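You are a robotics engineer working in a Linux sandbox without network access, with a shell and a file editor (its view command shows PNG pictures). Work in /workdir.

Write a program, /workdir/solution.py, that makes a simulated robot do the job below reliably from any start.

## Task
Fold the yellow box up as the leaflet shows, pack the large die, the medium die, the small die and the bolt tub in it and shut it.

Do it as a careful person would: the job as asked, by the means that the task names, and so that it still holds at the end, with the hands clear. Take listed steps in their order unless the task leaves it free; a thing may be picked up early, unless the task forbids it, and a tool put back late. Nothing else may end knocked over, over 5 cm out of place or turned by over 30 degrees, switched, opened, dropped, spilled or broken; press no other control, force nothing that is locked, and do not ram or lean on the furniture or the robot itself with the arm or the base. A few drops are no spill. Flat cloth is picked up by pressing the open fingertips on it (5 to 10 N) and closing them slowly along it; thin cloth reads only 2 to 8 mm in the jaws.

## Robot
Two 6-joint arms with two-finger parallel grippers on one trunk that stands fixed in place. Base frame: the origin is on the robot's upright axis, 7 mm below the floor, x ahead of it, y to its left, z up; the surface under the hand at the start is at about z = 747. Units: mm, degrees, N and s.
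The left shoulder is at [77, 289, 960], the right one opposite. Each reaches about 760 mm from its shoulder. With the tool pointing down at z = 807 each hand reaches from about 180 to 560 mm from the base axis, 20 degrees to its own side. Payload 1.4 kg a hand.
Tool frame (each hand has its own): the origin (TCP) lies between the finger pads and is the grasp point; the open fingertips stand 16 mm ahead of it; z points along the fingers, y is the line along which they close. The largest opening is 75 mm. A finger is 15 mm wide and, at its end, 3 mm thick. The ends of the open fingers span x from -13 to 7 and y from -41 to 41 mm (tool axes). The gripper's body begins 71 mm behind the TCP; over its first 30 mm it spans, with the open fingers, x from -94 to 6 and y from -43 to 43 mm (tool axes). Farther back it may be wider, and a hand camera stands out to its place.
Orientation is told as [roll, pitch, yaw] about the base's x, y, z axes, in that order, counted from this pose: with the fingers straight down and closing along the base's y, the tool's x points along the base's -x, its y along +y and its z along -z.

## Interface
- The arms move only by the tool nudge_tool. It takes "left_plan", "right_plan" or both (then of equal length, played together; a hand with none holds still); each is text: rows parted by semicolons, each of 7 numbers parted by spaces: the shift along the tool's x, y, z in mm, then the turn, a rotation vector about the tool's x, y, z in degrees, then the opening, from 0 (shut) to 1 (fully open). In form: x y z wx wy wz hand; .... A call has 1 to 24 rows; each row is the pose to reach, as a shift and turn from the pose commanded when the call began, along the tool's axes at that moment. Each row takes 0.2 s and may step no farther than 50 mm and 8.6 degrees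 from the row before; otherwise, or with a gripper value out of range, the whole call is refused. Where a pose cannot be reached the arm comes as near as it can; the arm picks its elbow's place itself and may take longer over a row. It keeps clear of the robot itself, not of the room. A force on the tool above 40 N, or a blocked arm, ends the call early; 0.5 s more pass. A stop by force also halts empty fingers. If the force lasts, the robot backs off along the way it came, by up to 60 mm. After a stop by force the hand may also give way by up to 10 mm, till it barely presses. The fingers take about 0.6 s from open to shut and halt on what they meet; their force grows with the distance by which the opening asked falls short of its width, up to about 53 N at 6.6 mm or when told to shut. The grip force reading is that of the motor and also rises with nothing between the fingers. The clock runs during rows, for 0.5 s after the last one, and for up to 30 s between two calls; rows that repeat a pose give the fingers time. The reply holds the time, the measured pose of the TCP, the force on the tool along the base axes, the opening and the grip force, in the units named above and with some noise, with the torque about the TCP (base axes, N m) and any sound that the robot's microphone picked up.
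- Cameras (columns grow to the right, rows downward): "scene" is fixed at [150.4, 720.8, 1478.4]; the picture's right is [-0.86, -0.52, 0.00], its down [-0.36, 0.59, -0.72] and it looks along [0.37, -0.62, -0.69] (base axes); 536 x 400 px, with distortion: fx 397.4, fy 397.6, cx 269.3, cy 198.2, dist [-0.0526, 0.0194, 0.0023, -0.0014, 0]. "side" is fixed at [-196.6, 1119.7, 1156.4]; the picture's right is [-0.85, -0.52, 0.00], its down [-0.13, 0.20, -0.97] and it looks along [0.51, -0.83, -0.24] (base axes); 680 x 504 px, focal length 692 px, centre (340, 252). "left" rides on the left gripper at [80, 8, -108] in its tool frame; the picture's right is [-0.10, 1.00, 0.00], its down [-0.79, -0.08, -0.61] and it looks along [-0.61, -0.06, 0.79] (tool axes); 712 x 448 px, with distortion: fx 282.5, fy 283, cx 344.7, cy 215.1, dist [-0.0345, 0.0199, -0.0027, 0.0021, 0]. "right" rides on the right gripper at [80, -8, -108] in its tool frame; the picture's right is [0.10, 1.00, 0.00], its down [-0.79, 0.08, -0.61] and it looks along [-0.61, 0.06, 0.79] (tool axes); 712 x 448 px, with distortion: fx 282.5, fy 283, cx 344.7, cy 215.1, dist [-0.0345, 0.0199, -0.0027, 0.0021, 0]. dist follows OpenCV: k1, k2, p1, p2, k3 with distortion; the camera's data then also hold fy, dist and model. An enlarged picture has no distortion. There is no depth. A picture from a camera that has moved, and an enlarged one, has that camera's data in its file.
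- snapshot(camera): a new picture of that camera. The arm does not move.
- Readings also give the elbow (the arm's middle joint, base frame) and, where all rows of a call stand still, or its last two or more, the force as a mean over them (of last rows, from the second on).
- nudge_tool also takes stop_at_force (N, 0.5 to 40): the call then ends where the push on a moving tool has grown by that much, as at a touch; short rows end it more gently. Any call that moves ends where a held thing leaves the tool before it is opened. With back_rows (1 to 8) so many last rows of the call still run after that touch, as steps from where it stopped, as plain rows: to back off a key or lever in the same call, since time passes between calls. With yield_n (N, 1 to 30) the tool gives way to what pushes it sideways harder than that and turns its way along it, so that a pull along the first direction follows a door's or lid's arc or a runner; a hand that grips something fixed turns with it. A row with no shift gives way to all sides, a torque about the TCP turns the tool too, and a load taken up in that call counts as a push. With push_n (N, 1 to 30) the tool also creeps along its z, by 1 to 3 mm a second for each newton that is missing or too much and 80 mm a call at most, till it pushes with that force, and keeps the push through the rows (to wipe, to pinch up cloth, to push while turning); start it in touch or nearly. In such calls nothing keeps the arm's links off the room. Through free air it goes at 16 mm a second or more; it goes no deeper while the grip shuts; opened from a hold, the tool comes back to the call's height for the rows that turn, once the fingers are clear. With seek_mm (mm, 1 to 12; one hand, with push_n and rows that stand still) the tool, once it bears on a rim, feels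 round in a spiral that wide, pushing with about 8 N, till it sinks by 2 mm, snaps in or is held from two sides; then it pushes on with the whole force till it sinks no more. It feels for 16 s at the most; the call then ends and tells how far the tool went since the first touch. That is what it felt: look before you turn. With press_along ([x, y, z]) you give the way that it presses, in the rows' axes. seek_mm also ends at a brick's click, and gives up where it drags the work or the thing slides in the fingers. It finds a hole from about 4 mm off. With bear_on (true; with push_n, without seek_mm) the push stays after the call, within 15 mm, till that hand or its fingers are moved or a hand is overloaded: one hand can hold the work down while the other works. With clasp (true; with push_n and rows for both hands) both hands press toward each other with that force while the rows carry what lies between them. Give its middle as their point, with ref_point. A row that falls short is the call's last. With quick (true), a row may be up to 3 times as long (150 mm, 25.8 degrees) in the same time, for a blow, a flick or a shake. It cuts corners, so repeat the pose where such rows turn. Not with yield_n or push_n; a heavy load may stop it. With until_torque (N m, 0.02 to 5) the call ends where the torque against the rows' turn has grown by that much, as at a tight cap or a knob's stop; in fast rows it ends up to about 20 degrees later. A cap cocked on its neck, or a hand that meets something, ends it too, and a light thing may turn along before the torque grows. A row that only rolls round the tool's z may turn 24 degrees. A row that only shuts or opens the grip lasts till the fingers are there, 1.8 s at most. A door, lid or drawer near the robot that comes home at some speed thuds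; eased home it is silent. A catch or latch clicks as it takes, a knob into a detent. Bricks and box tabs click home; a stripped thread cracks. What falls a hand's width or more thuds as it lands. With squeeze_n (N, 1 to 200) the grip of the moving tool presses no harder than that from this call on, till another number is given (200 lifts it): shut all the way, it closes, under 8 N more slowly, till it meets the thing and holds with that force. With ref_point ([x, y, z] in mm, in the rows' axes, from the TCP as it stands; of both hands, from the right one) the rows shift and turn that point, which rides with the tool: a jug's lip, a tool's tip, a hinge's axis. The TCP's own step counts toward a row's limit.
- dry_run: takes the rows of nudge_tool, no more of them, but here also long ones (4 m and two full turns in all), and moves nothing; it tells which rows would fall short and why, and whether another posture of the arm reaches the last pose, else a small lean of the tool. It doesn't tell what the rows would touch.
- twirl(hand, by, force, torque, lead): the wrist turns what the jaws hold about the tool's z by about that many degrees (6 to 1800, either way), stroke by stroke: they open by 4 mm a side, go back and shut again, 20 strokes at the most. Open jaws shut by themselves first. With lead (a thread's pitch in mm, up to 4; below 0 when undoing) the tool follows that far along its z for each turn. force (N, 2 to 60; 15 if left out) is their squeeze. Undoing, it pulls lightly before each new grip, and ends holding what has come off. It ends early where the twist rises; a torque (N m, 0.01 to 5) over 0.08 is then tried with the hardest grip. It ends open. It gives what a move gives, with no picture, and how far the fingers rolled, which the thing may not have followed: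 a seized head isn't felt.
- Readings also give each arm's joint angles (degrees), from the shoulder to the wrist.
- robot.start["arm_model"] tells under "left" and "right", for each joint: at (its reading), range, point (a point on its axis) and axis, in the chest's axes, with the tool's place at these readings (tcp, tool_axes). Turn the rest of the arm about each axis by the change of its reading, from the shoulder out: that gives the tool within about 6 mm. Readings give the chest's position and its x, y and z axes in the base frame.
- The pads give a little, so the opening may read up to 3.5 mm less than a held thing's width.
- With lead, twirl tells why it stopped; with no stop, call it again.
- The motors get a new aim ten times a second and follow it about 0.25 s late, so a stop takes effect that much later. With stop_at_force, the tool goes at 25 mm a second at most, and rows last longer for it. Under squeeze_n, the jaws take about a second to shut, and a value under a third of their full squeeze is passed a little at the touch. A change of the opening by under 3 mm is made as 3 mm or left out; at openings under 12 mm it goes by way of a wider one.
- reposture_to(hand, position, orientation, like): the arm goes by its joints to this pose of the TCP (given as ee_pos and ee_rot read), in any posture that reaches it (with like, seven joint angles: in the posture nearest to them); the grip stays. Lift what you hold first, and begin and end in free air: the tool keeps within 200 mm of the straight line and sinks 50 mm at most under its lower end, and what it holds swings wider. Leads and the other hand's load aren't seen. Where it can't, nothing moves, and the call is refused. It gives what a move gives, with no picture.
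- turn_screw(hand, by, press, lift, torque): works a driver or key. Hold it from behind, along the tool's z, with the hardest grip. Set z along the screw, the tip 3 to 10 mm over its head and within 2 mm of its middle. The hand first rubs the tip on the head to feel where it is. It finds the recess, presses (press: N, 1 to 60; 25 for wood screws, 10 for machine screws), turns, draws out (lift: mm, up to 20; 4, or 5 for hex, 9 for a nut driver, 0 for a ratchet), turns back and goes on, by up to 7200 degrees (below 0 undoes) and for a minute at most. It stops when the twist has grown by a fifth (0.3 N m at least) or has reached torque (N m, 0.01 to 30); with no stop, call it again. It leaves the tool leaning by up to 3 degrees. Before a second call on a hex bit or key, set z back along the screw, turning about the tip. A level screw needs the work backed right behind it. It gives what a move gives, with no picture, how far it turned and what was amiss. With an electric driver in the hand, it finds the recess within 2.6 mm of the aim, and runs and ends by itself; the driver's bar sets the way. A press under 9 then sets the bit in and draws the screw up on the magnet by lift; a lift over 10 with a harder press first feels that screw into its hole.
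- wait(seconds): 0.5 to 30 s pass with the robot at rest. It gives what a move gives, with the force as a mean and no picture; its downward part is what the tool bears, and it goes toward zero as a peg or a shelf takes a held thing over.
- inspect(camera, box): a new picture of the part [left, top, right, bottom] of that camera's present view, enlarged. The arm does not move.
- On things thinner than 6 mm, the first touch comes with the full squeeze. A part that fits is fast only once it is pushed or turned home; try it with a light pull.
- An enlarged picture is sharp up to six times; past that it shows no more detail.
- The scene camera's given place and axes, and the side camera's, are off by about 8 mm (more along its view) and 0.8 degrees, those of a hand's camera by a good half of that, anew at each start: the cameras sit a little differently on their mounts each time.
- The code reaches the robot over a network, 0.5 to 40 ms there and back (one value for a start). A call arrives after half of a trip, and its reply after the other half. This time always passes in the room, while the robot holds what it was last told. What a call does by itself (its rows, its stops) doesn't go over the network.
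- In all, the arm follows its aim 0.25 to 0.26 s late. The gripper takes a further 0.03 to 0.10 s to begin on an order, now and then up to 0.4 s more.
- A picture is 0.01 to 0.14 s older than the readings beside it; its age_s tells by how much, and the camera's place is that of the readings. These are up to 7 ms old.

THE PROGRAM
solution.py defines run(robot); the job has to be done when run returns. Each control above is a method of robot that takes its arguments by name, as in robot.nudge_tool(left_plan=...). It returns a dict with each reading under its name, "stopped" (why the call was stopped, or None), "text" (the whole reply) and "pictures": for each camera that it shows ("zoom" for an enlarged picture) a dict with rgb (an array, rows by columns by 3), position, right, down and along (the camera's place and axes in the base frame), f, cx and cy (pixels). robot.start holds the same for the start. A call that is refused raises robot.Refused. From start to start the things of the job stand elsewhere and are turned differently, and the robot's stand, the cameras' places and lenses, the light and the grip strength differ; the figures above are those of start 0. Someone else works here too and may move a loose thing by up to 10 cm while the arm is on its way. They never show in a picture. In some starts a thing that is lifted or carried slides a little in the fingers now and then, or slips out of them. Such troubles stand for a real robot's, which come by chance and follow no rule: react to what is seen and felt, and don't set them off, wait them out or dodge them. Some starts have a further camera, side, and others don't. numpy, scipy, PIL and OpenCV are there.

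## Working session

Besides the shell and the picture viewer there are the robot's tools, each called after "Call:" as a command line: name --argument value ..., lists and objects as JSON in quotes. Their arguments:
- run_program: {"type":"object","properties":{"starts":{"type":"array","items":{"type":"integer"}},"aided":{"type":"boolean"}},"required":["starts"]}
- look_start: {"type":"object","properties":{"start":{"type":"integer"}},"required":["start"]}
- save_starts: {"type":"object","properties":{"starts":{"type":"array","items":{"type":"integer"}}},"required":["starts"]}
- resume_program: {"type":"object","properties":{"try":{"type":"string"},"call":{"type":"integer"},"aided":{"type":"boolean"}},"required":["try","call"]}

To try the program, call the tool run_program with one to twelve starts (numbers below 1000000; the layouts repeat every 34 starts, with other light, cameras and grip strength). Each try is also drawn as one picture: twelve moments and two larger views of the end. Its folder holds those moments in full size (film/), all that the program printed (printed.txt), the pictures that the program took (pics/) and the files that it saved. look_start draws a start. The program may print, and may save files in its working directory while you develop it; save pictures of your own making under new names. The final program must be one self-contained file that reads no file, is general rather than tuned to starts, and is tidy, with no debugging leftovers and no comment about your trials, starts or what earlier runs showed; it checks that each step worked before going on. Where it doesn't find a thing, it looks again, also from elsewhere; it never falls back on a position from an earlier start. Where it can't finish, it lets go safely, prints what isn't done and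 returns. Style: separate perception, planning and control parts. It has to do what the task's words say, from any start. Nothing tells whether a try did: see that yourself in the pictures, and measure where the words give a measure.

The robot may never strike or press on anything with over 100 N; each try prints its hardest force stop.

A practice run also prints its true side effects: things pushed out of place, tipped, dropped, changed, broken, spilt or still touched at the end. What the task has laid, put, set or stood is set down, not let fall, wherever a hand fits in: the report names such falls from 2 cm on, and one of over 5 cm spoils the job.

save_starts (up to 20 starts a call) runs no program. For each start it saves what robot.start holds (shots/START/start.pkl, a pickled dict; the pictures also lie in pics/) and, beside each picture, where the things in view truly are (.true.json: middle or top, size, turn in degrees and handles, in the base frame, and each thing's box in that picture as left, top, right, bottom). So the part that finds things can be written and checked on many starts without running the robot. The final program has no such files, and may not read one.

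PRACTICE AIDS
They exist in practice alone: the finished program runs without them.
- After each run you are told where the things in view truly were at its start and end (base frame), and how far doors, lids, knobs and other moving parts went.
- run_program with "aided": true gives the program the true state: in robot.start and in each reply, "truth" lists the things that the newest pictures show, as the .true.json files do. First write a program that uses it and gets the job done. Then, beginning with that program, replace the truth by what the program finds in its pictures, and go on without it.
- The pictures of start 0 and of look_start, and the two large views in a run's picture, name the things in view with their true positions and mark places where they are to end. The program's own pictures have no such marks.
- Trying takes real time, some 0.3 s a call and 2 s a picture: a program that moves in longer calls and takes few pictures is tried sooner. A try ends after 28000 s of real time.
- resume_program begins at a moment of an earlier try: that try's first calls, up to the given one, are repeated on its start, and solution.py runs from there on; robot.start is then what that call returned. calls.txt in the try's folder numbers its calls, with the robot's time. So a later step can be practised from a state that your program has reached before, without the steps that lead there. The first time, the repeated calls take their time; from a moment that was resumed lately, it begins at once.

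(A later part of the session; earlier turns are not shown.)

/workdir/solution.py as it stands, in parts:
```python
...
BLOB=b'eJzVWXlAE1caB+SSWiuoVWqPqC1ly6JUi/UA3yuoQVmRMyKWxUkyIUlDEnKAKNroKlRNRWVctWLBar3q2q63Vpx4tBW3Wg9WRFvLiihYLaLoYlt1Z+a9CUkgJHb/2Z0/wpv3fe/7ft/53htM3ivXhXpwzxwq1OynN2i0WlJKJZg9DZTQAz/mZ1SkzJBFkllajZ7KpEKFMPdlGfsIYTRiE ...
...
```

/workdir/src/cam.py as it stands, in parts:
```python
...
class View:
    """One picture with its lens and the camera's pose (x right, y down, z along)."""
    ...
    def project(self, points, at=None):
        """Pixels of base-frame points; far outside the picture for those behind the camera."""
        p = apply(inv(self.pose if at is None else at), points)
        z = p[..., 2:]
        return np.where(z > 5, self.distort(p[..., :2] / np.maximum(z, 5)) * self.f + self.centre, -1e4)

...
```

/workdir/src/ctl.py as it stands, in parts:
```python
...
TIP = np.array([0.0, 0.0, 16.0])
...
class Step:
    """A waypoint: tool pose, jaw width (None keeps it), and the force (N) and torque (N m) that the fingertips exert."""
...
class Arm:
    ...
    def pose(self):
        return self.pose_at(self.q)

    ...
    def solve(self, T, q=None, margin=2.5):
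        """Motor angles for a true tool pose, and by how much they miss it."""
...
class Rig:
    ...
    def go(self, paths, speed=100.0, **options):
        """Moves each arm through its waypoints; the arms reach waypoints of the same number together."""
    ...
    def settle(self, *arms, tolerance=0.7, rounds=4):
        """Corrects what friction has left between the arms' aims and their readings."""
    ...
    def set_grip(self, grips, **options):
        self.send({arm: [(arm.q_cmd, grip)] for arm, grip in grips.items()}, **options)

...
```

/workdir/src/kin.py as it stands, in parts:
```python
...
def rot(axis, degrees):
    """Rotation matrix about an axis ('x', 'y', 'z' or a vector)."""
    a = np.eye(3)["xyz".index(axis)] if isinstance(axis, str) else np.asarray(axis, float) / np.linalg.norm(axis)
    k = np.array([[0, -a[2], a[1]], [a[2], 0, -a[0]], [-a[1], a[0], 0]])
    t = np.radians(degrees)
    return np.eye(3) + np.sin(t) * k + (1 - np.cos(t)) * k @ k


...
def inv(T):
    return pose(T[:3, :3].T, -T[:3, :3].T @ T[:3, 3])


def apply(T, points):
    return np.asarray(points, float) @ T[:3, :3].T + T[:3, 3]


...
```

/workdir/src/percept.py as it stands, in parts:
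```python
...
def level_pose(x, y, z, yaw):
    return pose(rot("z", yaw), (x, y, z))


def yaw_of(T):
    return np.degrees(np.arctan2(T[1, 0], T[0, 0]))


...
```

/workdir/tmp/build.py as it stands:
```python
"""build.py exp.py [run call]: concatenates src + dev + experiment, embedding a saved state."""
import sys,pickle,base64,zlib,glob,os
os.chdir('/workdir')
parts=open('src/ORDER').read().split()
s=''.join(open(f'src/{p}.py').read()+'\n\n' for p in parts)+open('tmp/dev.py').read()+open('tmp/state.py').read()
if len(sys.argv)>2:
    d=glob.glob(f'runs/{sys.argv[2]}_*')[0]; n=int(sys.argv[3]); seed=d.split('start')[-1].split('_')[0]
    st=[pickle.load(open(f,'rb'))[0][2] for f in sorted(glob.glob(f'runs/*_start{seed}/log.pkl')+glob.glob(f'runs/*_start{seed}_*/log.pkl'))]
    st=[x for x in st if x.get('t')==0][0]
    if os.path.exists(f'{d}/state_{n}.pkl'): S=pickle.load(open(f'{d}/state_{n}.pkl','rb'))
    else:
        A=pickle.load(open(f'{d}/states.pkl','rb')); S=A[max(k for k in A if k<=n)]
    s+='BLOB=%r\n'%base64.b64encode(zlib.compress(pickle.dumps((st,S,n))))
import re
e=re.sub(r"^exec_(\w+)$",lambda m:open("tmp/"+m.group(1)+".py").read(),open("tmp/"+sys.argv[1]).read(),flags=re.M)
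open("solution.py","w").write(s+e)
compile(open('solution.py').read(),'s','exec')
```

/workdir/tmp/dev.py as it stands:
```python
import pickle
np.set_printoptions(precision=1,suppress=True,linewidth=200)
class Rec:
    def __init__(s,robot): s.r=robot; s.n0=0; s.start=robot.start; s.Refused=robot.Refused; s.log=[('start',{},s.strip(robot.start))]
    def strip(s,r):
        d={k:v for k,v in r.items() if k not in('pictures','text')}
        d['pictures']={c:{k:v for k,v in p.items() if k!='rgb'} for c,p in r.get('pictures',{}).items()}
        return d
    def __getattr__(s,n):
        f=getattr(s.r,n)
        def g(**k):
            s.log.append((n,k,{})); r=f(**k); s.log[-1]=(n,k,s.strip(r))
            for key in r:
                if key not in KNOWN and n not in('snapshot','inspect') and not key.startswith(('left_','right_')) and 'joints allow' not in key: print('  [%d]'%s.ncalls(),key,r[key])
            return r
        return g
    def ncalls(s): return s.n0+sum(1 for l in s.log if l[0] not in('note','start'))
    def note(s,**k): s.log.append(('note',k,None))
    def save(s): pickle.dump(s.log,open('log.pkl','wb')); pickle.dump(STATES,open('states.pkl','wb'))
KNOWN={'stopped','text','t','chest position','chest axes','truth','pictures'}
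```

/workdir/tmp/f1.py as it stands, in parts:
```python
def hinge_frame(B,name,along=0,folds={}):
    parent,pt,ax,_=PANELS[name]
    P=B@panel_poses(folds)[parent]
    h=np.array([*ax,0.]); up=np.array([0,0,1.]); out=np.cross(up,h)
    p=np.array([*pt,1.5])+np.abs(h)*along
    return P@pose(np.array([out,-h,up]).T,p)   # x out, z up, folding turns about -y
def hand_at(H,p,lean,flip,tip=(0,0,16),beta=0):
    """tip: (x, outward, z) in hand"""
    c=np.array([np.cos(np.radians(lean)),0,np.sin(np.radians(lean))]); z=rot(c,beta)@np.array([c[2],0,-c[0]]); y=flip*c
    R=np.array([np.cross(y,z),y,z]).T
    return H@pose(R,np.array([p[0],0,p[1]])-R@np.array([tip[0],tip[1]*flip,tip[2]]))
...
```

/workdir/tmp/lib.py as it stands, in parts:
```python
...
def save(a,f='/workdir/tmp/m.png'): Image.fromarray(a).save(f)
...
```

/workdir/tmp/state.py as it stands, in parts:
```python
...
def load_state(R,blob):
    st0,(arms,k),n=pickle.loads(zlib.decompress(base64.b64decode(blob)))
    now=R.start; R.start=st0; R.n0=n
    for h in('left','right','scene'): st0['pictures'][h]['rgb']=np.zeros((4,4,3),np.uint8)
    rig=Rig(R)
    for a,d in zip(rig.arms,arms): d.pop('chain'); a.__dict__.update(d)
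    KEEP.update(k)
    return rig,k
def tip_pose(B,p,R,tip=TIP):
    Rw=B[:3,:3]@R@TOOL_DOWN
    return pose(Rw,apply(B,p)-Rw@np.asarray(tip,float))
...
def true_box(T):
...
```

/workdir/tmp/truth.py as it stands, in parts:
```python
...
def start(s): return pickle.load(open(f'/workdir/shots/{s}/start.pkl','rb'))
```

View /workdir/tmp/m0.png

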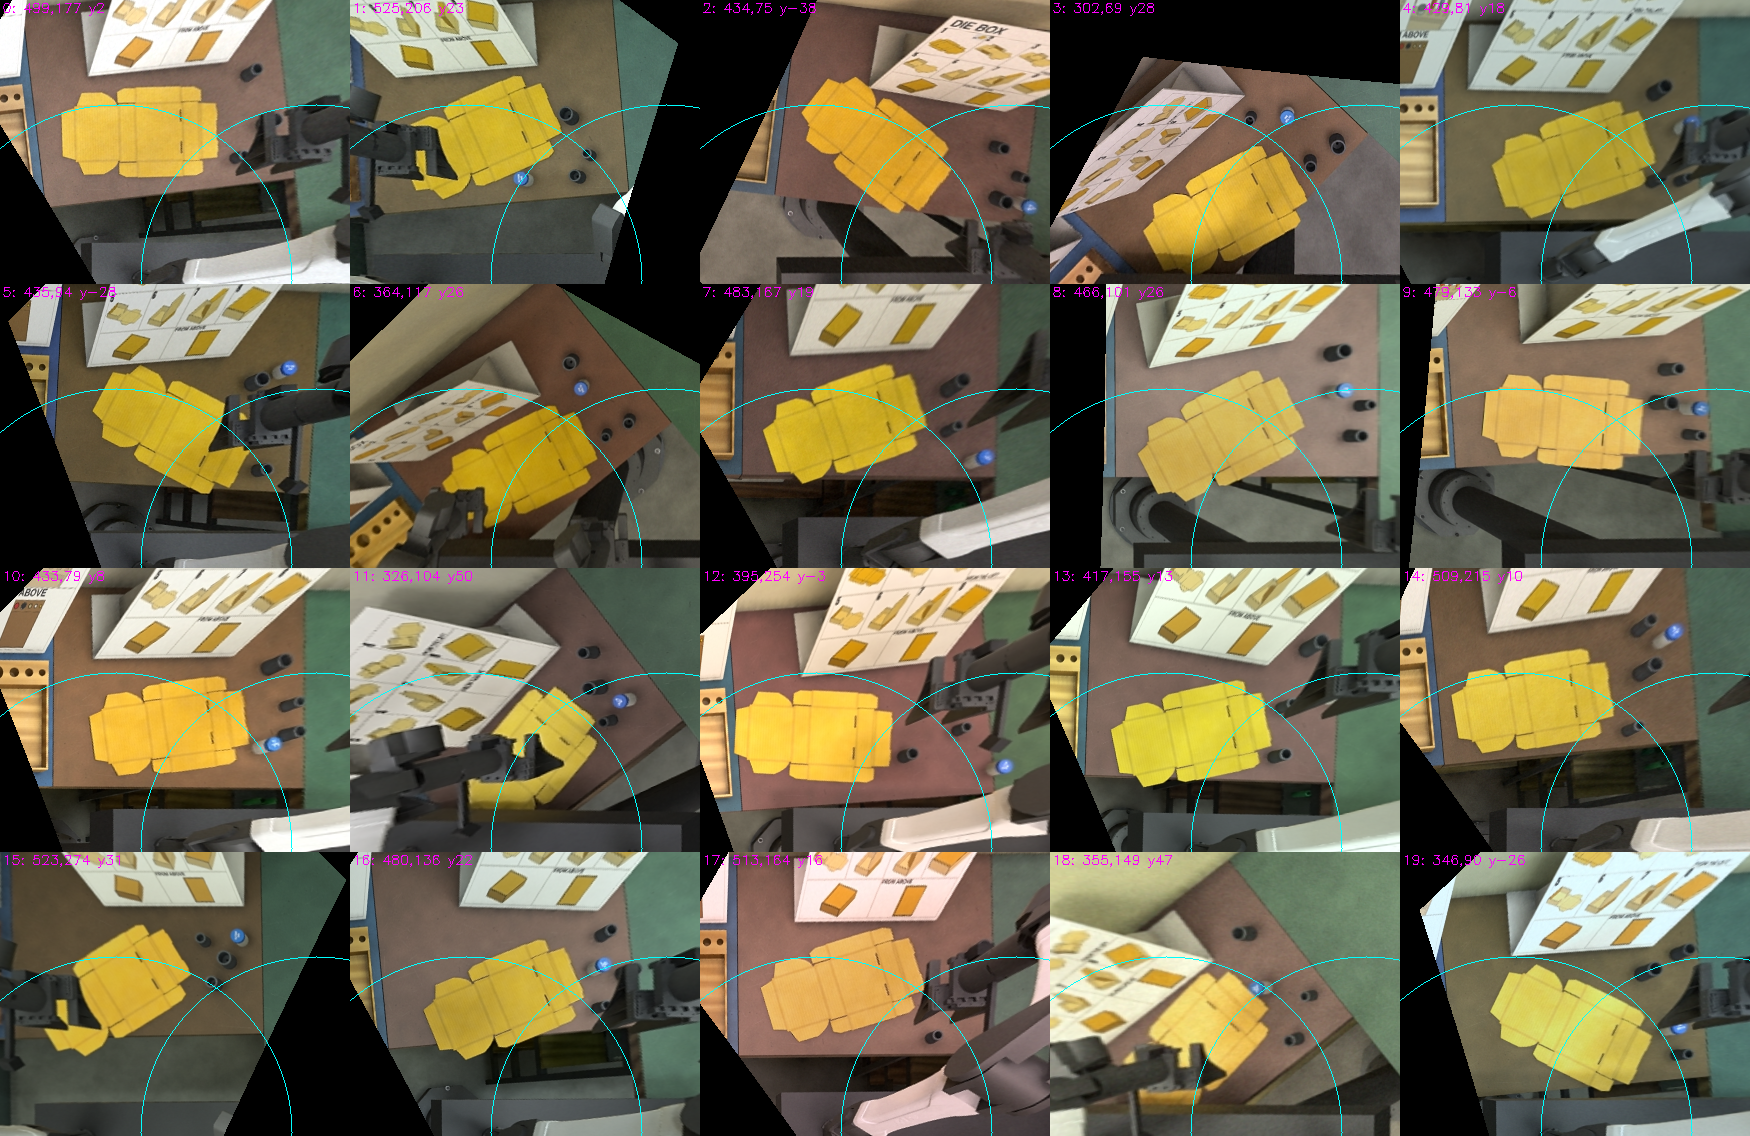

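View /workdir/tmp/m.png

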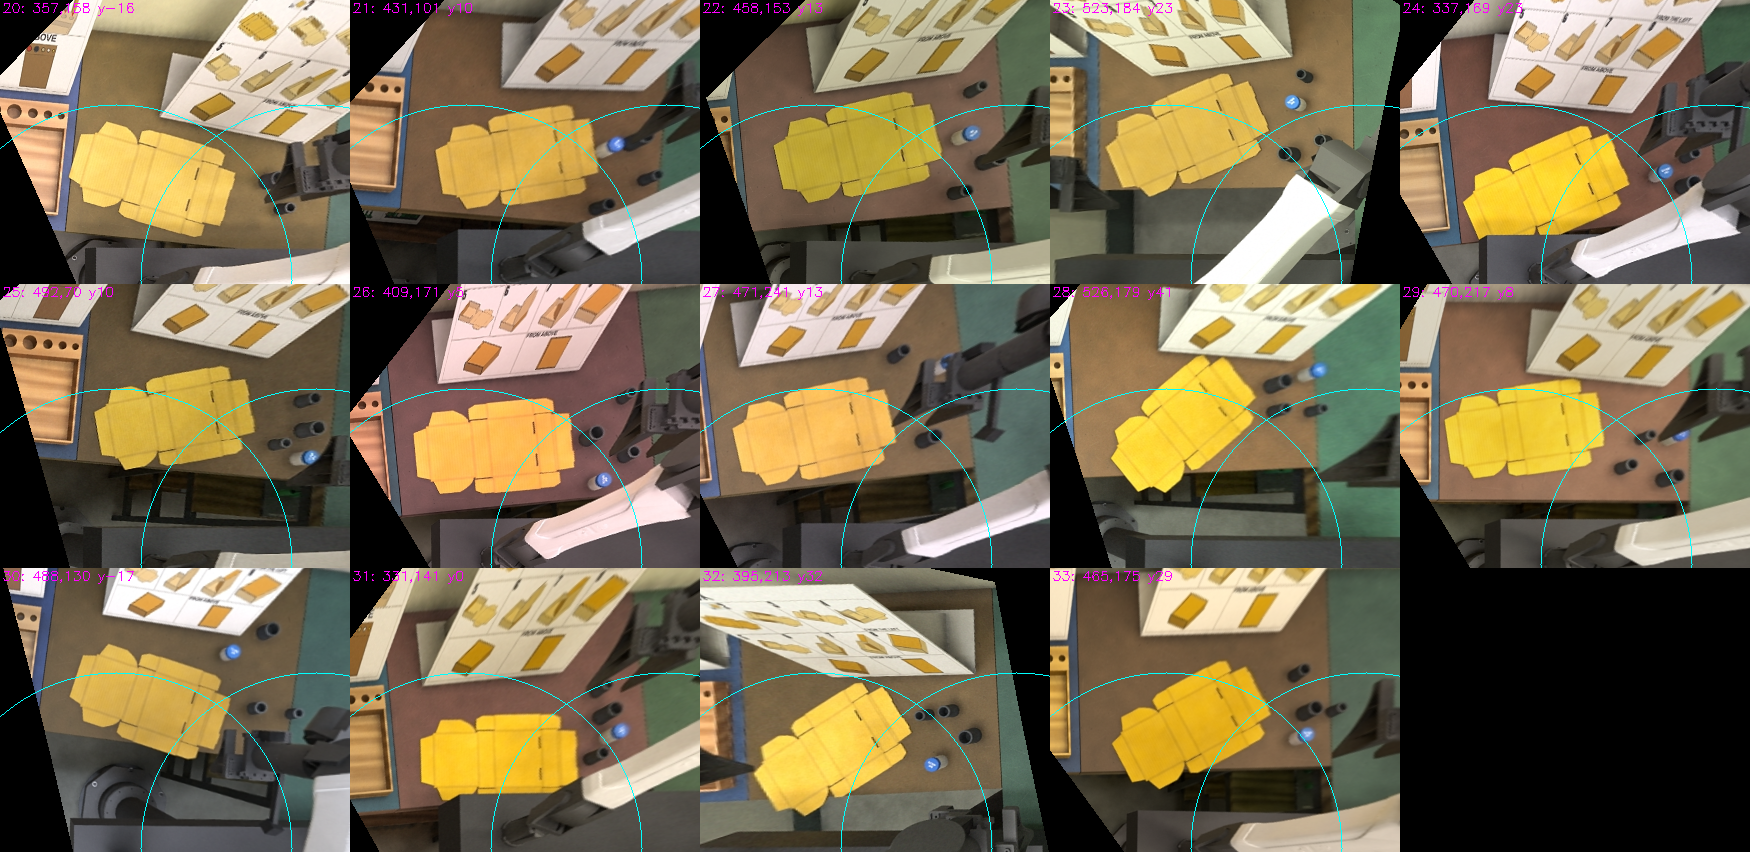

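```bash
cd /workdir; cat >> tmp/f1.py <<'E'
NAMES={'left side':'near_side','right side':'far_side','left front ear':'near_front_ear','left back ear':'near_back_ear','right front ear':'far_front_ear','right back ear':'far_back_ear','front wall':'front','wall top':'top','inner wall':'inner','back wall':'back','lid':'lid','left lid wing':'near_wing','right lid wing':'far_wing','lid flap':'flap'}
SHORT={'near_side':'ns','far_side':'fs','near_front_ear':'nfe','near_back_ear':'nbe','far_front_ear':'ffe','far_back_ear':'fbe','near_wing':'nw','far_wing':'fw'}
class X: pass
def see(tag=None,cam='scene',zoom=None):
    r=X.R.snapshot(camera=cam) if zoom is None else X.R.inspect(camera=cam,box=zoom)
    T={t['name'].replace('yellow box ',''):t for t in r.get('truth',[])}
    if 'yellow box' in T: KEEP['B']=KEEP['M']@true_box(T)
    F=KEEP['F']=dict(KEEP.get('F',{}))
    for n,t in T.items():
        if 'now' in t: F[NAMES.get(n,n)]=t['now']
    B=KEEP['B']; X.T=T
    if tag is not None: print(tag,'#%d'%X.R.ncalls(),'box %.0f %.0f yaw %.1f'%(B[0,3],B[1,3],yaw_of(B)),'tilt',T.get('yellow box',{}).get('tilt'),' '.join('%s=%.0f'%(SHORT.get(n,n),v) for n,v in F.items() if abs(v)>1.5))
    return B,F
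def pic(tag,at=(0,0,30),size=150,cam='side'):
    v=View(dict(X.R.start['pictures'][cam],rgb=np.zeros((4,4,3),np.uint8)))
    p=apply(KEEP['B'],at); u=v.project(p); w=size*v.f[0]/np.linalg.norm(p-v.pose[:3,3])
    return see(tag,cam,[int(u[0]-w),int(u[1]-w*.75),int(u[0]+w),int(u[1]+w*.75)])
def st(a,H=None):
    H=KEEP['B'] if H is None else H
    T=inv(H)@a.pose; A=inv(H)@a.aim; r=X.rig.reply
    return '%s tip %s dev %s op %.1f ff %.0f F %s'%(a.hand[0],apply(T,TIP),apply(T,TIP)-apply(A,TIP),a.opening,r[a.hand+'_finger_force'],H[:3,:3].T@np.array(r[a.hand+'_wrist_force']))
def begin(robot):
    X.R=Rec(robot); X.rig,k=load_state(X.R,BLOB); return X.rig,X.rig.left,X.rig.right
def up(a,h=60): return pose(p=(0,0,h))@a.aim
def best_flip(a,fn):
    c=[]
    for f in(1,-1):
        T=fn(f); q=a.q_aim.copy()
        for _ in range(3): q,m=a.solve(T,q)
        c.append((m+abs(q[5])/100,f))
    return min(c)[1]
def drag(a,goal,at=(0,0),yaw=0,press=5):
    rig=X.rig; B,_=see()
    P=lambda B,z:tip_pose(B,(*at,z),rot('z',yaw))
    rig.go({a:Step(P(B,25),75)},150); rig.settle(a)
    rig.go({a:[Step(P(B,3)),Step(P(B,3),force=(0,0,-press))]},50); print(st(a))
    rig.go({a:Step(P(goal,3),force=(0,0,-press))},50); print(st(a))
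    rig.go({a:[Step(P(goal,3)),P(goal,40)]},80); see('dragged')
def first_lift(a,name,L,along=0,inner=3,roll=30,squeeze=10,press=6,flip=None):
    rig=X.rig; B,F=see(); H=hinge_frame(B,name,along,F)
    w=L+inner+6
    f=flip or best_flip(a,lambda f:hand_at(H,(0,0),0,f))
    P=lambda z,lean,w,force=0,width=None:Step(hand_at(H,(-inner,z),lean,f,(-3,-w/2,16)),width,force=(0,0,-force))
    rig.go({a:[up(a,30),P(40,-3,w,0,w)]},150); rig.go({a:P(12,-3,w)},60); rig.settle(a)
    rig.go({a:[P(1.5,-3,w),P(1.5,-3,w,press)]},40); print(' down',st(a,H))
    rig.go({a:P(1.5,-3,w-6,press)},40); rig.set_grip({a:0},squeeze_n=squeeze); print(' shut',st(a,H)); w=a.opening
    for r0,r1 in ((0,roll/3),(roll/3,roll*2/3),(roll*2/3,roll)):
        rig.go({a:[P(1.5,r,w,press) for r in np.linspace(r0,r1,4)]},40); see(' '+st(a,H))
    rig.go({a:P(1.5,roll/2,w,press/2)},60); rig.set_grip({a:min(1,(w+20)/75)},squeeze_n=200)
    rig.go({a:P(40,0,w)},80); see(name)
E
cat > tmp/e7.py <<'E'
exec_f1
def run(robot):
    rig,L,Rr=begin(robot)
    try:
        B,F=see('start')
        drag(L,level_pose(385,100,B[2,3],5),yaw=-45)
        first_lift(L,'near_side',48.2,roll=30)
        first_lift(L,'far_side',48.2,along=20,roll=36,inner=8)
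        first_lift(L,'near_wing',40.1,along=200,roll=27,squeeze=16,press=10)
        first_lift(L,'flap',40,roll=36,inner=0)
        first_lift(L,'inner',46.3,roll=36,inner=12)
    finally: X.R.save()
E
python3 tmp/build.py e7.py 022 31
```

```text
(no output)
```

Call:
resume_program --try "022_start10" --call 31 --aided true

```text
start 10: the program crashed; ended at 77 s after 30 calls; force stops 0; side effects: none; picture: runs/034_start10/film.png
truly, at the start (base frame, mm): yellow box middle [433.0, 79.0, 733.0], turned 8.0 degrees; large die middle [606.0, -165.0, 748.0], turned -45.0 degrees; yellow box inside top [433.0, 81.0, 734.0], turned 8.0 degrees; medium die middle [403.0, -212.0, 746.0], turned 47.0 degrees; small die middle [490.0, -215.0, 745.0], turned 85.0 degrees; bolt tub middle [366.0, -135.0, 747.0], turned 47.0 degrees; yellow box left side middle [324.0, 64.0, 733.0], turned to 0.0 degrees (shut 90.0, open 0.0); yellow box left front ear middle [337.0, -32.0, 733.0], turned to -0.0 degrees (shut 90.0, open 0.0); yellow box left back ear middle [311.0, 159.0, 733.0], turned to 0.0 degrees (shut 90.0, open 0.0); yellow box front wall middle [446.0, -15.0, 733.0], turned to -0.0 degrees (shut 90.0, open 0.0); yellow box wall top middle [450.0, -43.0, 733.0], turned to -0.0 degrees (shut 90.0, open 0.0); yellow box back wall middle [420.0, 174.0, 733.0], turned to -0.0 degrees (shut 90.0, open 0.0); yellow box inner wall middle [454.0, -69.0, 733.0], turned to 0.0 degrees (shut 90.0, open 0.0); yellow box left lid wing middle [309.0, 253.0, 733.0], turned to 0.0 degrees (shut 90.0, open 0.0); yellow box lid middle [408.0, 264.0, 733.0], turned to -0.0 degrees (shut 90.0, open 0.0); yellow box right side middle [543.0, 94.0,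 733.0], turned to 0.0 degrees (shut 90.0, open 0.0)
truly, at the end (base frame, mm): yellow box middle [437.0, 82.0, 733.0], turned 8.0 degrees; large die middle [606.0, -165.0, 748.0], turned -45.0 degrees; yellow box inside top [437.0, 84.0, 734.0], turned 8.0 degrees; medium die middle [403.0, -212.0, 746.0], turned 47.0 degrees; small die middle [490.0, -215.0, 745.0], turned 85.0 degrees; bolt tub middle [366.0, -135.0, 747.0], turned 47.0 degrees; yellow box left side middle [327.0, 67.0, 733.0], turned to 0.0 degrees (shut 90.0, open 0.0); yellow box left back ear middle [315.0, 161.0, 733.0], turned to 0.1 degrees (shut 90.0, open 0.0); yellow box left front ear middle [341.0, -30.0, 733.0], turned to 0.1 degrees (shut 90.0, open 0.0); yellow box back wall middle [424.0, 177.0, 733.0], turned to -0.0 degrees (shut 90.0, open 0.0); yellow box front wall middle [450.0, -13.0, 733.0], turned to 0.0 degrees (shut 90.0, open 0.0); yellow box wall top middle [454.0, -40.0, 733.0], turned to -0.0 degrees (shut 90.0, open 0.0); yellow box inner wall middle [457.0, -67.0, 733.0], turned to 0.0 degrees (shut 90.0, open 0.0); yellow box left lid wing middle [312.0, 256.0, 733.0], turned to 0.0 degrees (shut 90.0, open 0.0); yellow box right side middle [547.0, 97.0, 733.0], turned to 0.0 degrees (shut 90.0, open 0.0); yellow box lid middle [412.0, 266.0, 733.0], turned to -0.0 degrees (shut 90.0, open 0.0)
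truly, parts that move: yellow box left side turns from 90 (shut) to 0 (open) degrees: 0 at the start, 0 to 0 on the way, 0 at the end; yellow box left front ear turns from 90 (shut) to 0 (open) degrees: -0 at the start, -0 to 0.1 on the way, 0.1 at the end; yellow box left back ear turns from 90 (shut) to 0 (open) degrees: 0 at the start, 0 to 0.1 on the way, 0.1 at the end; yellow box front wall turns from 90 (shut) to 0 (open) degrees: -0 at the start, -0 to -0 on the way, 0 at the end; yellow box wall top turns from 90 (shut) to 0 (open) degrees: -0 at the start, -0 to -0 on the way, -0 at the end; yellow box back wall turns from 90 (shut) to 0 (open) degrees: -0 at the start, -0 to -0 on the way, -0 at the end; yellow box inner wall turns from 90 (shut) to 0 (open) degrees: 0 at the start, 0 to 0 on the way, 0 at the end; yellow box left lid wing turns from 90 (shut) to 0 (open) degrees: 0 at the start, 0 to 0 on the way, 0 at the end
start #32 box 425 74 yaw 7.2 tilt 0 
l tip [-0.5 -0.5  3.6] dev [-0.5 -0.5  0.6] op 75.1 ff 0 F [ 2.7 -1.7  9.4]
l tip [-12.7  10.5   5.8] dev [ 23.7 -20.2   2.8] op 75.1 ff 0 F [ 5.6 -6.2  4.1]
dragged #42 box 423 76 yaw 7.2 tilt 0 
 down l tip [27.6 -0.4  0.7] dev [2.  2.6 0.7] op 57.0 ff 0 F [-1.7  0.6 11.6]
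 shut l tip [30.6 -2.5  2.3] dev [8.1 0.6 2.1] op 0.0 ff 1 F [ 1.5 -0.6  7.8]
 l tip [25.4 -4.6  2.5] dev [28.4 -1.6  1. ] op 0.0 ff 0 F [ 8.4 -1.9  7.3] #54 box 428 76 yaw 7.4 tilt 0 
 l tip [21.4 -5.2  2.8] dev [24.4 -2.2  1.3] op 0.0 ff 0 F [ 7.6 -2.6  5.8] #56 box 428 76 yaw 7.4 tilt 0 
 l tip [16.9 -5.6  3.4] dev [19.9 -2.6  1.9] op 0.0 ff 0 F [ 8.9 -4.3  6. ] #58 box 428 76 yaw 7.4 tilt 0 
  [61] left hand out of reach, approached as far as the arm can row 3 (row 3: the arm would meet the other arm; short by 8.0 mm and 3.0 degrees)
Traceback (most recent call last):
  File "solution.py", line 739, in run
    first_lift(L,'near_side',48.2,roll=30)
    ~~~~~~~~~~^^^^^^^^^^^^^^^^^^^^^^^^^^^^
  File "solution.py", line 732, in first_lift
    rig.go({a:P(40,0,w)},80); see(name)
    ~~~~~~^^^^^^^^^^^^^^^^^^
  File "solution.py", line 516, in go
    return self.play(targets, **options)
           ~~~~~~~~~^^^^^^^^^^^^^^^^^^^^
  File "solution.py", line 519, in play
    return self.send({arm: [(arm.command(q, load), grip) for q, grip, load in steps] for arm, steps in targets.items()}, **options)
           ~~~~~~~~~^^^^^^^^^^^^^^^^^^^^^^^^^^^^^^^^^^^^^^^^^^^^^^^^^^^^^^^^^^^^^^^^^^^^^^^^^^^^^^^^^^^^^^^^^^^^^^^^^^^^^^^^^^^^^^^
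  File "solution.py", line 622, in _send2
    r=_send(self,*a,**k)
  File "solution.py", line 493, in send
    raise Unreachable(stopped + str(short))
<run_path>.Unreachable: ['left hand out of reach, approached as far as the arm can: row 3 (row 3: the arm would meet the other arm; short by 8.0 mm and 3.0 degrees)']
```

```bash
cd /workdir; cat >> tmp/f1.py <<'E'
def first_lift(a,name,L,along=0,inner=14,roll=30,press=14,flip=None,lean0=-4):
    rig=X.rig; B,F=see(); H=hinge_frame(B,name,along,F)
    w=L+inner+6
    f=flip or best_flip(a,lambda f:hand_at(H,(0,0),0,f))
    P=lambda x,z,lean,w,force=0:Step(hand_at(H,(x,z),lean,f,(-3,-w/2,16)),w,force=(0,0,-force))
    rig.go({a:[up(a,30),P(-inner,40,lean0,w)]},150,squeeze_n=200); rig.go({a:P(-inner,12,lean0,w)},60); rig.settle(a)
    rig.go({a:[P(-inner,1.5,lean0,w),P(-inner,1.5,lean0,w,press)]},40); print(' down',st(a,H))
    rig.go({a:[P(-inner+2,1.5,lean0,w-4,press),P(-inner+4,1.5,lean0,w-8,press)]},40); print(' shut',st(a,H))
    w-=8; x=-inner+4
    rig.go({a:[P(x+1.5,1.5,lean0+2,w-3.1,press),P(x+3,1.5,lean0+5,w-6.2,press),P(x+3,1.5,8,w-6.2,press)]},40); see(' '+st(a,H)); w-=6.2; x+=3
    for r0,r1 in ((8,18),(18,roll)):
        w-=3.1; x+=1.5
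        rig.go({a:[P(x,1.5,r,w,press) for r in np.linspace(r0,r1,4)[1:]]},40); see(' '+st(a,H))
    rig.go({a:[P(x,1.5,roll/2,w,press/2),P(x,1.5,roll/2,w+15,0),P(x-5,40,0,w+15)]},80); see(name)
E
cat > tmp/e7.py <<'E'
exec_f1
def run(robot):
    rig,L,Rr=begin(robot)
    try:
        B,F=see('start')
        rig.go({Rr:tip_pose(B,(-100,-380,170),np.eye(3))},200)
        first_lift(L,'near_side',48.2,roll=28)
        first_lift(L,'near_wing',40.1,along=200,roll=27,press=10)
        first_lift(L,'far_wing',40.1,along=200,roll=36,press=20)
        first_lift(L,'flap',40,roll=36,inner=20)
        first_lift(L,'inner',46.3,roll=36,inner=20)
    finally: X.R.save()
E
python3 tmp/build.py e7.py 022 31
```

```text
(no output)
```

Call:
resume_program --try "022_start10" --call 31 --aided true

```text
start 10: the program crashed; ended at 117 s after 68 calls; force stops 0; side effects: none; picture: runs/035_start10/film.png
truly, at the start (base frame, mm): yellow box middle [433.0, 79.0, 733.0], turned 8.0 degrees; large die middle [606.0, -165.0, 748.0], turned -45.0 degrees; yellow box inside top [433.0, 81.0, 734.0], turned 8.0 degrees; medium die middle [403.0, -212.0, 746.0], turned 47.0 degrees; small die middle [490.0, -215.0, 745.0], turned 85.0 degrees; bolt tub middle [366.0, -135.0, 747.0], turned 47.0 degrees; yellow box left side middle [324.0, 64.0, 733.0], turned to 0.0 degrees (shut 90.0, open 0.0); yellow box left front ear middle [337.0, -32.0, 733.0], turned to -0.0 degrees (shut 90.0, open 0.0); yellow box left back ear middle [311.0, 159.0, 733.0], turned to 0.0 degrees (shut 90.0, open 0.0); yellow box front wall middle [446.0, -15.0, 733.0], turned to -0.0 degrees (shut 90.0, open 0.0); yellow box wall top middle [450.0, -43.0, 733.0], turned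 to -0.0 degrees (shut 90.0, open 0.0); yellow box back wall middle [420.0, 174.0, 733.0], turned to -0.0 degrees (shut 90.0, open 0.0); yellow box inner wall middle [454.0, -69.0, 733.0], turned to 0.0 degrees (shut 90.0, open 0.0); yellow box left lid wing middle [309.0, 253.0, 733.0], turned to 0.0 degrees (shut 90.0, open 0.0); yellow box lid middle [408.0, 264.0, 733.0], turned to -0.0 degrees (shut 90.0, open 0.0); yellow box right side middle [543.0, 94.0, 733.0], turned to 0.0 degrees (shut 90.0, open 0.0)
truly, at the end (base frame, mm): yellow box middle [433.0, 80.0, 733.0], turned 8.0 degrees; large die middle [606.0, -165.0, 748.0], turned -45.0 degrees; yellow box inside top [433.0, 82.0, 734.0], turned 8.0 degrees; medium die middle [403.0, -212.0, 746.0], turned 47.0 degrees; small die middle [490.0, -215.0, 745.0], turned 85.0 degrees; bolt tub middle [366.0, -135.0, 747.0], turned 47.0 degrees; yellow box lid flap middle [396.0, 350.0, 733.0], turned to 0.1 degrees (shut 90.0, open 0.0); yellow box lid middle [407.0, 264.0, 733.0], turned to 0.0 degrees (shut 90.0, open 0.0); yellow box left lid wing middle [308.0, 254.0, 733.0], turned to 0.1 degrees (shut 90.0, open 0.0); yellow box right lid wing middle [506.0, 281.0, 733.0], turned to 0.1 degrees (shut 90.0, open 0.0); yellow box back wall middle [420.0, 175.0, 733.0], turned to -0.0 degrees (shut 90.0, open 0.0); yellow box left back ear middle [310.0, 159.0, 733.0], turned to 0.0 degrees (shut 90.0, open 0.0); yellow box right back ear middle [529.0, 189.0, 733.0], turned to 0.0 degrees (shut 90.0, open 0.0); yellow box left side middle [323.0, 65.0, 733.0], turned to 1.3 degrees (shut 90.0, open 0.0); yellow box right side middle [542.0, 95.0, 733.0], turned to 0.0 degrees (shut 90.0, open 0.0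); caddy middle [451.0, 637.0, 744.0], turned -90.0 degrees
truly, parts that move: yellow box left side turns from 90 (shut) to 0 (open) degrees: 0 at the start, 0 to 1.4 on the way, 1.3 at the end; yellow box left front ear turns from 90 (shut) to 0 (open) degrees: -0 at the start, -0 to -0 on the way, 0 at the end; yellow box left back ear turns from 90 (shut) to 0 (open) degrees: 0 at the start, 0 to 0 on the way, 0 at the end; yellow box front wall turns from 90 (shut) to 0 (open) degrees: -0 at the start, -0 to -0 on the way, 0 at the end; yellow box wall top turns from 90 (shut) to 0 (open) degrees: -0 at the start, -0 to -0 on the way, -0 at the end; yellow box back wall turns from 90 (shut) to 0 (open) degrees: -0 at the start, -0 to -0 on the way, -0 at the end; yellow box inner wall turns from 90 (shut) to 0 (open) degrees: 0 at the start, 0 to 0 on the way, 0 at the end; yellow box left lid wing turns from 90 (shut) to 0 (open) degrees: 0 at the start, 0 to 0.1 on the way, 0.1 at the end
 box 425 74 yaw 7.3 tilt 0 
near_side #50 box 425 74 yaw 7.3 tilt 0 
 down l tip [18.2 -2.3 -0.2] dev [2.2 0.7 0.4] op 59.9 ff 0 F [ 0.6  0.  19.4]
 shut l tip [20.9 -2.6 -0.5] dev [ 5.   0.4 -0.2] op 53.3 ff 5 F [ 1.5  1.4 16.3]
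 l tip [17.4 -2.8  4.6] dev [ 1.7  0.2 -0.1] op 46.2 ff 0 F [ 3.2  1.  11.3] #61 box 424 74 yaw 7.3 tilt 0 
 l tip [14.9 -2.7  8.1] dev [0.1 0.3 0. ] op 42.9 ff 0 F [ 2.8 -0.3 11.2] #63 box 424 74 yaw 7.3 tilt 0 
 l tip [12.4 -2.9 10.5] dev [-1.3  0.1 -0.1] op 39.6 ff 0 F [ 3.2 -0.7 10.9] #65 box 424 74 yaw 7.3 tilt 0 
near_wing #67 box 424 74 yaw 7.3 tilt 0 
 down l tip [13.6  2.7 -3.2] dev [-2.4 -0.3 -2.6] op 60.3 ff 0 F [-2.2 -2.2 23.5]
 shut l tip [17.6  2.8 -3.6] dev [ 1.6 -0.2 -3.3] op 51.8 ff 0 F [-0.7 -0.9 23.1]
 l tip [14.7  0.3  2.1] dev [-1.1 -2.7 -2.6] op 47.4 ff 0 F [ 3.3 -0.9 19.4] #75 box 424 75 yaw 7.2 tilt 0 
 l tip [9.5 1.3 4.7] dev [-5.3 -1.7 -3.4] op 42.5 ff 0 F [ 2.7 -2.  18.4] #77 box 424 75 yaw 7.2 tilt 0 
 l tip [3.  2.3 9.7] dev [-9.1 -0.7 -3.5] op 38.5 ff 0 F [ 0.1 -1.9 21.2] #79 box 424 75 yaw 7.2 tilt 0 
far_wing #81 box 424 75 yaw 7.2 tilt 0 
 down l tip [12.6  2.4 -0.5] dev [-0.3 -0.6  0.3] op 66.6 ff 0 F [-1.  -1.4 18.8]
 shut l tip [16.6  2.6 -1.3] dev [ 3.6 -0.4 -0.7] op 57.7 ff 0 F [-1.4  0.8 17.5]
 l tip [15.4  2.9  4.7] dev [ 2.7 -0.1 -0.4] op 53.3 ff 0 F [ 2.7  2.7 11. ] #92 box 424 75 yaw 7.2 tilt 0 
 l tip [12.3  3.3  8.3] dev [ 0.7  0.3 -0.8] op 50.0 ff 0 F [ 2.7  3.  15.9] #94 box 424 75 yaw 7.5 tilt 0 
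 l tip [ 6.6  2.8 14.6] dev [-1.8 -0.2 -0.3] op 46.2 ff 0 F [ 2.6  1.4 15.8] #96 box 424 75 yaw 7.5 tilt 0 
flap #98 box 424 75 yaw 7.5 tilt 0 
Traceback (most recent call last):
  File "solution.py", line 757, in run
    first_lift(L,'inner',46.3,roll=36,inner=20)
    ~~~~~~~~~~^^^^^^^^^^^^^^^^^^^^^^^^^^^^^^^^^
  File "solution.py", line 738, in first_lift
    rig.go({a:[up(a,30),P(-inner,40,lean0,w)]},150,squeeze_n=200); rig.go({a:P(-inner,12,lean0,w)},60); rig.settle(a)
    ~~~~~~^^^^^^^^^^^^^^^^^^^^^^^^^^^^^^^^^^^^^^^^^^^^^^^^^^^^^^^
  File "solution.py", line 513, in go
    raise Unreachable(f"{arm.hand} hand misses {goal.T[:3, 3].round()} by {miss:.0f} at {q.round()}")
<run_path>.Unreachable: left hand misses [446. -67. 786.] by 13 at [  47.   69.   42.   72.   92. -116.]
```

```bash
cd /workdir; cat >> tmp/f1.py <<'E'
def first_lift(a,name,L,along=0,inner=14,roll=30,press=20,flip=None,lean0=-1.5,squeeze=9):
    rig=X.rig; B,F=see(); H=hinge_frame(B,name,along,F)
    w=L+inner+7
    f=flip or best_flip(a,lambda f:hand_at(H,(0,0),0,f))
    P=lambda x,z,lean,w,force=0,width=None:Step(hand_at(H,(x,z),lean,f,(-3,-w/2,16)),width,force=(0,0,-force))
    rig.go({a:[up(a,30),P(-inner,40,lean0,w,0,w)]},150,squeeze_n=200); rig.go({a:P(-inner,10,lean0,w)},60); rig.settle(a)
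    rig.go({a:[P(-inner,1.5,lean0,w),P(-inner,1.5,lean0,w,press)]},40); print(name,'down',st(a,H))
    rig.go({a:P(-inner,1.5,lean0,w-7,press)},40); rig.set_grip({a:0},squeeze_n=squeeze); print(' shut',st(a,H))
    w=a.opening; x=-inner
    if w>25:
      for r0,r1 in ((0,8),(8,18),(18,roll)):
        rig.go({a:[P(x,1.5,r,w,press) for r in np.linspace(r0,r1,4)[1:]]},40); see(' '+st(a,H))
    rig.go({a:P(x,1.5,roll/2,w,press/2)},80); rig.set_grip({a:min(1,(w+20)/75)},squeeze_n=200)
    rig.go({a:P(x-5,40,0,w+15)},80); see(' end')
E
cat > tmp/e7.py <<'E'
exec_f1
def run(robot):
    rig,L,Rr=begin(robot)
    try:
        B,F=see('start')
        rig.go({Rr:tip_pose(B,(-100,-380,170),np.eye(3))},200)
        first_lift(L,'near_side',48.2,roll=28)
        first_lift(L,'near_wing',40.1,along=200,roll=27,inner=6)
        first_lift(L,'far_wing',40.1,along=200,roll=36,inner=22)
        first_lift(L,'flap',40,roll=36,inner=6,squeeze=13)
    finally: X.R.save()
E
python3 tmp/build.py e7.py 022 31
```

```text
(no output)
```

Call:
resume_program --try "022_start10" --call 31 --aided true

```text
start 10: the program ran to its end; ended at 151 s after 82 calls; force stops 0; side effects: none; picture: runs/036_start10/film.png
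truly, at the start (base frame, mm): yellow box middle [433.0, 79.0, 733.0], turned 8.0 degrees; large die middle [606.0, -165.0, 748.0], turned -45.0 degrees; yellow box inside top [433.0, 81.0, 734.0], turned 8.0 degrees; medium die middle [403.0, -212.0, 746.0], turned 47.0 degrees; small die middle [490.0, -215.0, 745.0], turned 85.0 degrees; bolt tub middle [366.0, -135.0, 747.0], turned 47.0 degrees; yellow box left side middle [324.0, 64.0, 733.0], turned to 0.0 degrees (shut 90.0, open 0.0); yellow box left front ear middle [337.0, -32.0, 733.0], turned to -0.0 degrees (shut 90.0, open 0.0); yellow box left back ear middle [311.0, 159.0, 733.0], turned to 0.0 degrees (shut 90.0, open 0.0); yellow box front wall middle [446.0, -15.0, 733.0], turned to -0.0 degrees (shut 90.0, open 0.0); yellow box wall top middle [450.0, -43.0, 733.0], turned to -0.0 degrees (shut 90.0, open 0.0); yellow box back wall middle [420.0, 174.0, 733.0], turned to -0.0 degrees (shut 90.0, open 0.0); yellow box inner wall middle [454.0, -69.0, 733.0], turned to 0.0 degrees (shut 90.0, open 0.0); yellow box left lid wing middle [309.0, 253.0, 733.0], turned to 0.0 degrees (shut 90.0, open 0.0); yellow box lid middle [408.0, 264.0, 733.0], turned to -0.0 degrees (shut 90.0, open 0.0); yellow box right side middle [543.0, 94.0, 733.0], turned to 0.0 degrees (shut 90.0, open 0.0)
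truly, at the end (base frame, mm): yellow box middle [435.0, 77.0, 733.0], turned 9.0 degrees; large die middle [606.0, -165.0, 748.0], turned -45.0 degrees; yellow box inside top [435.0, 79.0, 734.0], turned 9.0 degrees; medium die middle [403.0, -212.0, 746.0], turned 47.0 degrees; small die middle [490.0, -215.0, 745.0], turned 85.0 degrees; bolt tub middle [366.0, -135.0, 747.0], turned 47.0 degrees; yellow box lid flap middle [394.0, 346.0, 736.0], turned to 8.4 degrees (shut 90.0, open 0.0); yellow box lid middle [407.0, 261.0, 733.0], turned to -0.0 degrees (shut 90.0, open 0.0); yellow box left lid wing middle [308.0, 249.0, 733.0], turned to 0.1 degrees (shut 90.0, open 0.0); yellow box right lid wing middle [506.0, 279.0, 733.0], turned to 0.3 degrees (shut 90.0, open 0.0); yellow box back wall middle [421.0, 172.0, 733.0], turned to 0.0 degrees (shut 90.0, open 0.0); yellow box left back ear middle [312.0, 155.0, 736.0], turned to 0.0 degrees (shut 90.0, open 0.0); yellow box right back ear middle [530.0, 188.0, 733.0], turned to 0.0 degrees (shut 90.0, open 0.0); caddy middle [451.0, 637.0, 744.0], turned -90.0 degrees; yellow box left side middle [326.0, 60.0, 736.0], turned to 8.7 degrees (shut 90.0, open 0.0); yellow box right side middle [545.0, 94.0, 733.0], turned to 0.0 degrees (shut 90.0, open 0.0)
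truly, parts that move: yellow box left side turns from 90 (shut) to 0 (open) degrees: 0 at the start, 0 to 24.5 on the way, 8.7 at the end; yellow box left front ear turns from 90 (shut) to 0 (open) degrees: -0 at the start, -0 to -0 on the way, 0 at the end; yellow box left back ear turns from 90 (shut) to 0 (open) degrees: 0 at the start, 0 to 0 on the way, 0 at the end; yellow box front wall turns from 90 (shut) to 0 (open) degrees: -0 at the start, -0 to 0.1 on the way, 0.1 at the end; yellow box wall top turns from 90 (shut) to 0 (open) degrees: -0 at the start, -0 to -0 on the way, -0 at the end; yellow box back wall turns from 90 (shut) to 0 (open) degrees: -0 at the start, -0.1 to 0.1 on the way, 0 at the end; yellow box inner wall turns from 90 (shut) to 0 (open) degrees: 0 at the start, 0 to 0 on the way, 0 at the end; yellow box left lid wing turns from 90 (shut) to 0 (open) degrees: 0 at the start, 0 to 1 on the way, 0.1 at the end
start #32 box 425 74 yaw 7.2 tilt 0 
near_side down l tip [21.7 -3.1 -0.8] dev [ 1.1 -0.1 -1.4] op 68.8 ff 0 F [ 1.4  0.6 24.3]
 shut l tip [17.5 -4.4 -0.8] dev [ 0.5 -1.4 -1.5] op 63.3 ff 6 F [ 4.   1.  20.4]
 l tip [17.4 -4.2  4.1] dev [ 0.  -1.2 -1.8] op 60.7 ff 9 F [ 5.6 -1.  21.5] #45 box 425 74 yaw 7.2 tilt 0 ns=11
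 l tip [15.9 -3.9  9.3] dev [-0.2 -0.9 -2. ] op 57.4 ff 7 F [ 4.  -1.1 20.8] #47 box 425 74 yaw 7.2 tilt 0 ns=24
 l tip [ 7.2 -3.8  9.2] dev [-6.8 -0.8 -7.1] op 35.1 ff 0 F [-2.5 -0.8 15.8] #49 box 427 75 yaw 7.6 tilt 0 ns=9
 end #53 box 427 75 yaw 7.6 tilt 0 ns=9
near_wing down l tip [26.  -3.7 -1. ] dev [ 5.4 -0.7 -1.8] op 52.5 ff 0 F [ 1.3  1.7 27.6]
 shut l tip [20.5 -4.8 -0.1] dev [ 3.5 -1.8 -1. ] op 42.9 ff 12 F [ 2.9  1.2 22.1]
 l tip [ 9.3 -4.9  1.9] dev [-5.9 -1.9 -2.6] op 21.1 ff 0 F [ 1.  -0.1 17.5] #65 box 427 75 yaw 7.6 tilt 0 ns=9
 l tip [-1.7 -4.4  0.6] dev [-16.1  -1.4  -7.6] op 0.0 ff 0 F [ 1.3  0.  16.5] #67 box 427 75 yaw 7.5 tilt 0 ns=9
 l tip [-2.6 -4.2  0.6] dev [-15.7  -1.2 -10.6] op 0.0 ff 0 F [ 2.  -0.9 14.6] #69 box 427 75 yaw 7.5 tilt 0 ns=9
 end #73 box 427 75 yaw 7.5 tilt 0 ns=9
far_wing down l tip [ 9.8  3.4 -3.2] dev [-2.7  0.4 -3.8] op 68.8 ff 0 F [ 1.6 -2.  24.7]
 shut l tip [ 6.8  2.4 -1.9] dev [-2.2 -0.6 -2.6] op 61.0 ff 12 F [ 5.8 -1.9 18.6]
 l tip [-3.1  1.5  2. ] dev [-11.3  -1.5  -3.7] op 41.8 ff 0 F [ 2.9 -0.5 19.3] #85 box 427 75 yaw 7.8 tilt 0 ns=9
 l tip [-23.2   2.5   0.3] dev [-30.2  -0.5 -10.7] op 1.1 ff 0 F [-1.4 -2.  18.4] #87 box 427 75 yaw 7.8 tilt 0 ns=9
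 l tip [-27.9   3.6   0. ] dev [-30.6   0.6 -19.4] op 0.0 ff 43 F [-2.9 -2.  19.5] #89 box 427 75 yaw 7.8 tilt 0 ns=9
 end #93 box 427 74 yaw 7.8 tilt 0 ns=9
flap down l tip [18.9  6.5 -2.2] dev [-1.6  3.5 -3.1] op 52.9 ff 0 F [ 2.  -1.3 23.8]
 shut l tip [16.   5.5 -1.8] dev [-1.   2.5 -2.7] op 49.2 ff 15 F [ 3.2 -2.  23.2]
 l tip [15.9  5.3  3. ] dev [-2.4  2.3 -2. ] op 48.8 ff 13 F [ 2.6  3.3 17.9] #105 box 427 75 yaw 7.5 tilt 0 flap=11 ns=9
 l tip [13.7  5.1  7.1] dev [-3.7  2.1 -2. ] op 48.1 ff 8 F [ 1.6  1.5 21.4] #107 box 427 75 yaw 7.5 tilt 0 flap=24 ns=9
 l tip [9.7 6.4 5.6] dev [ -4.2   3.4 -10.3] op 15.2 ff 0 F [ 1.3  0.9 17.5] #109 box 427 75 yaw 7.8 tilt 0 flap=7 ns=9
 end #113 box 427 72 yaw 8.1 tilt 0 flap=8 ns=9
```

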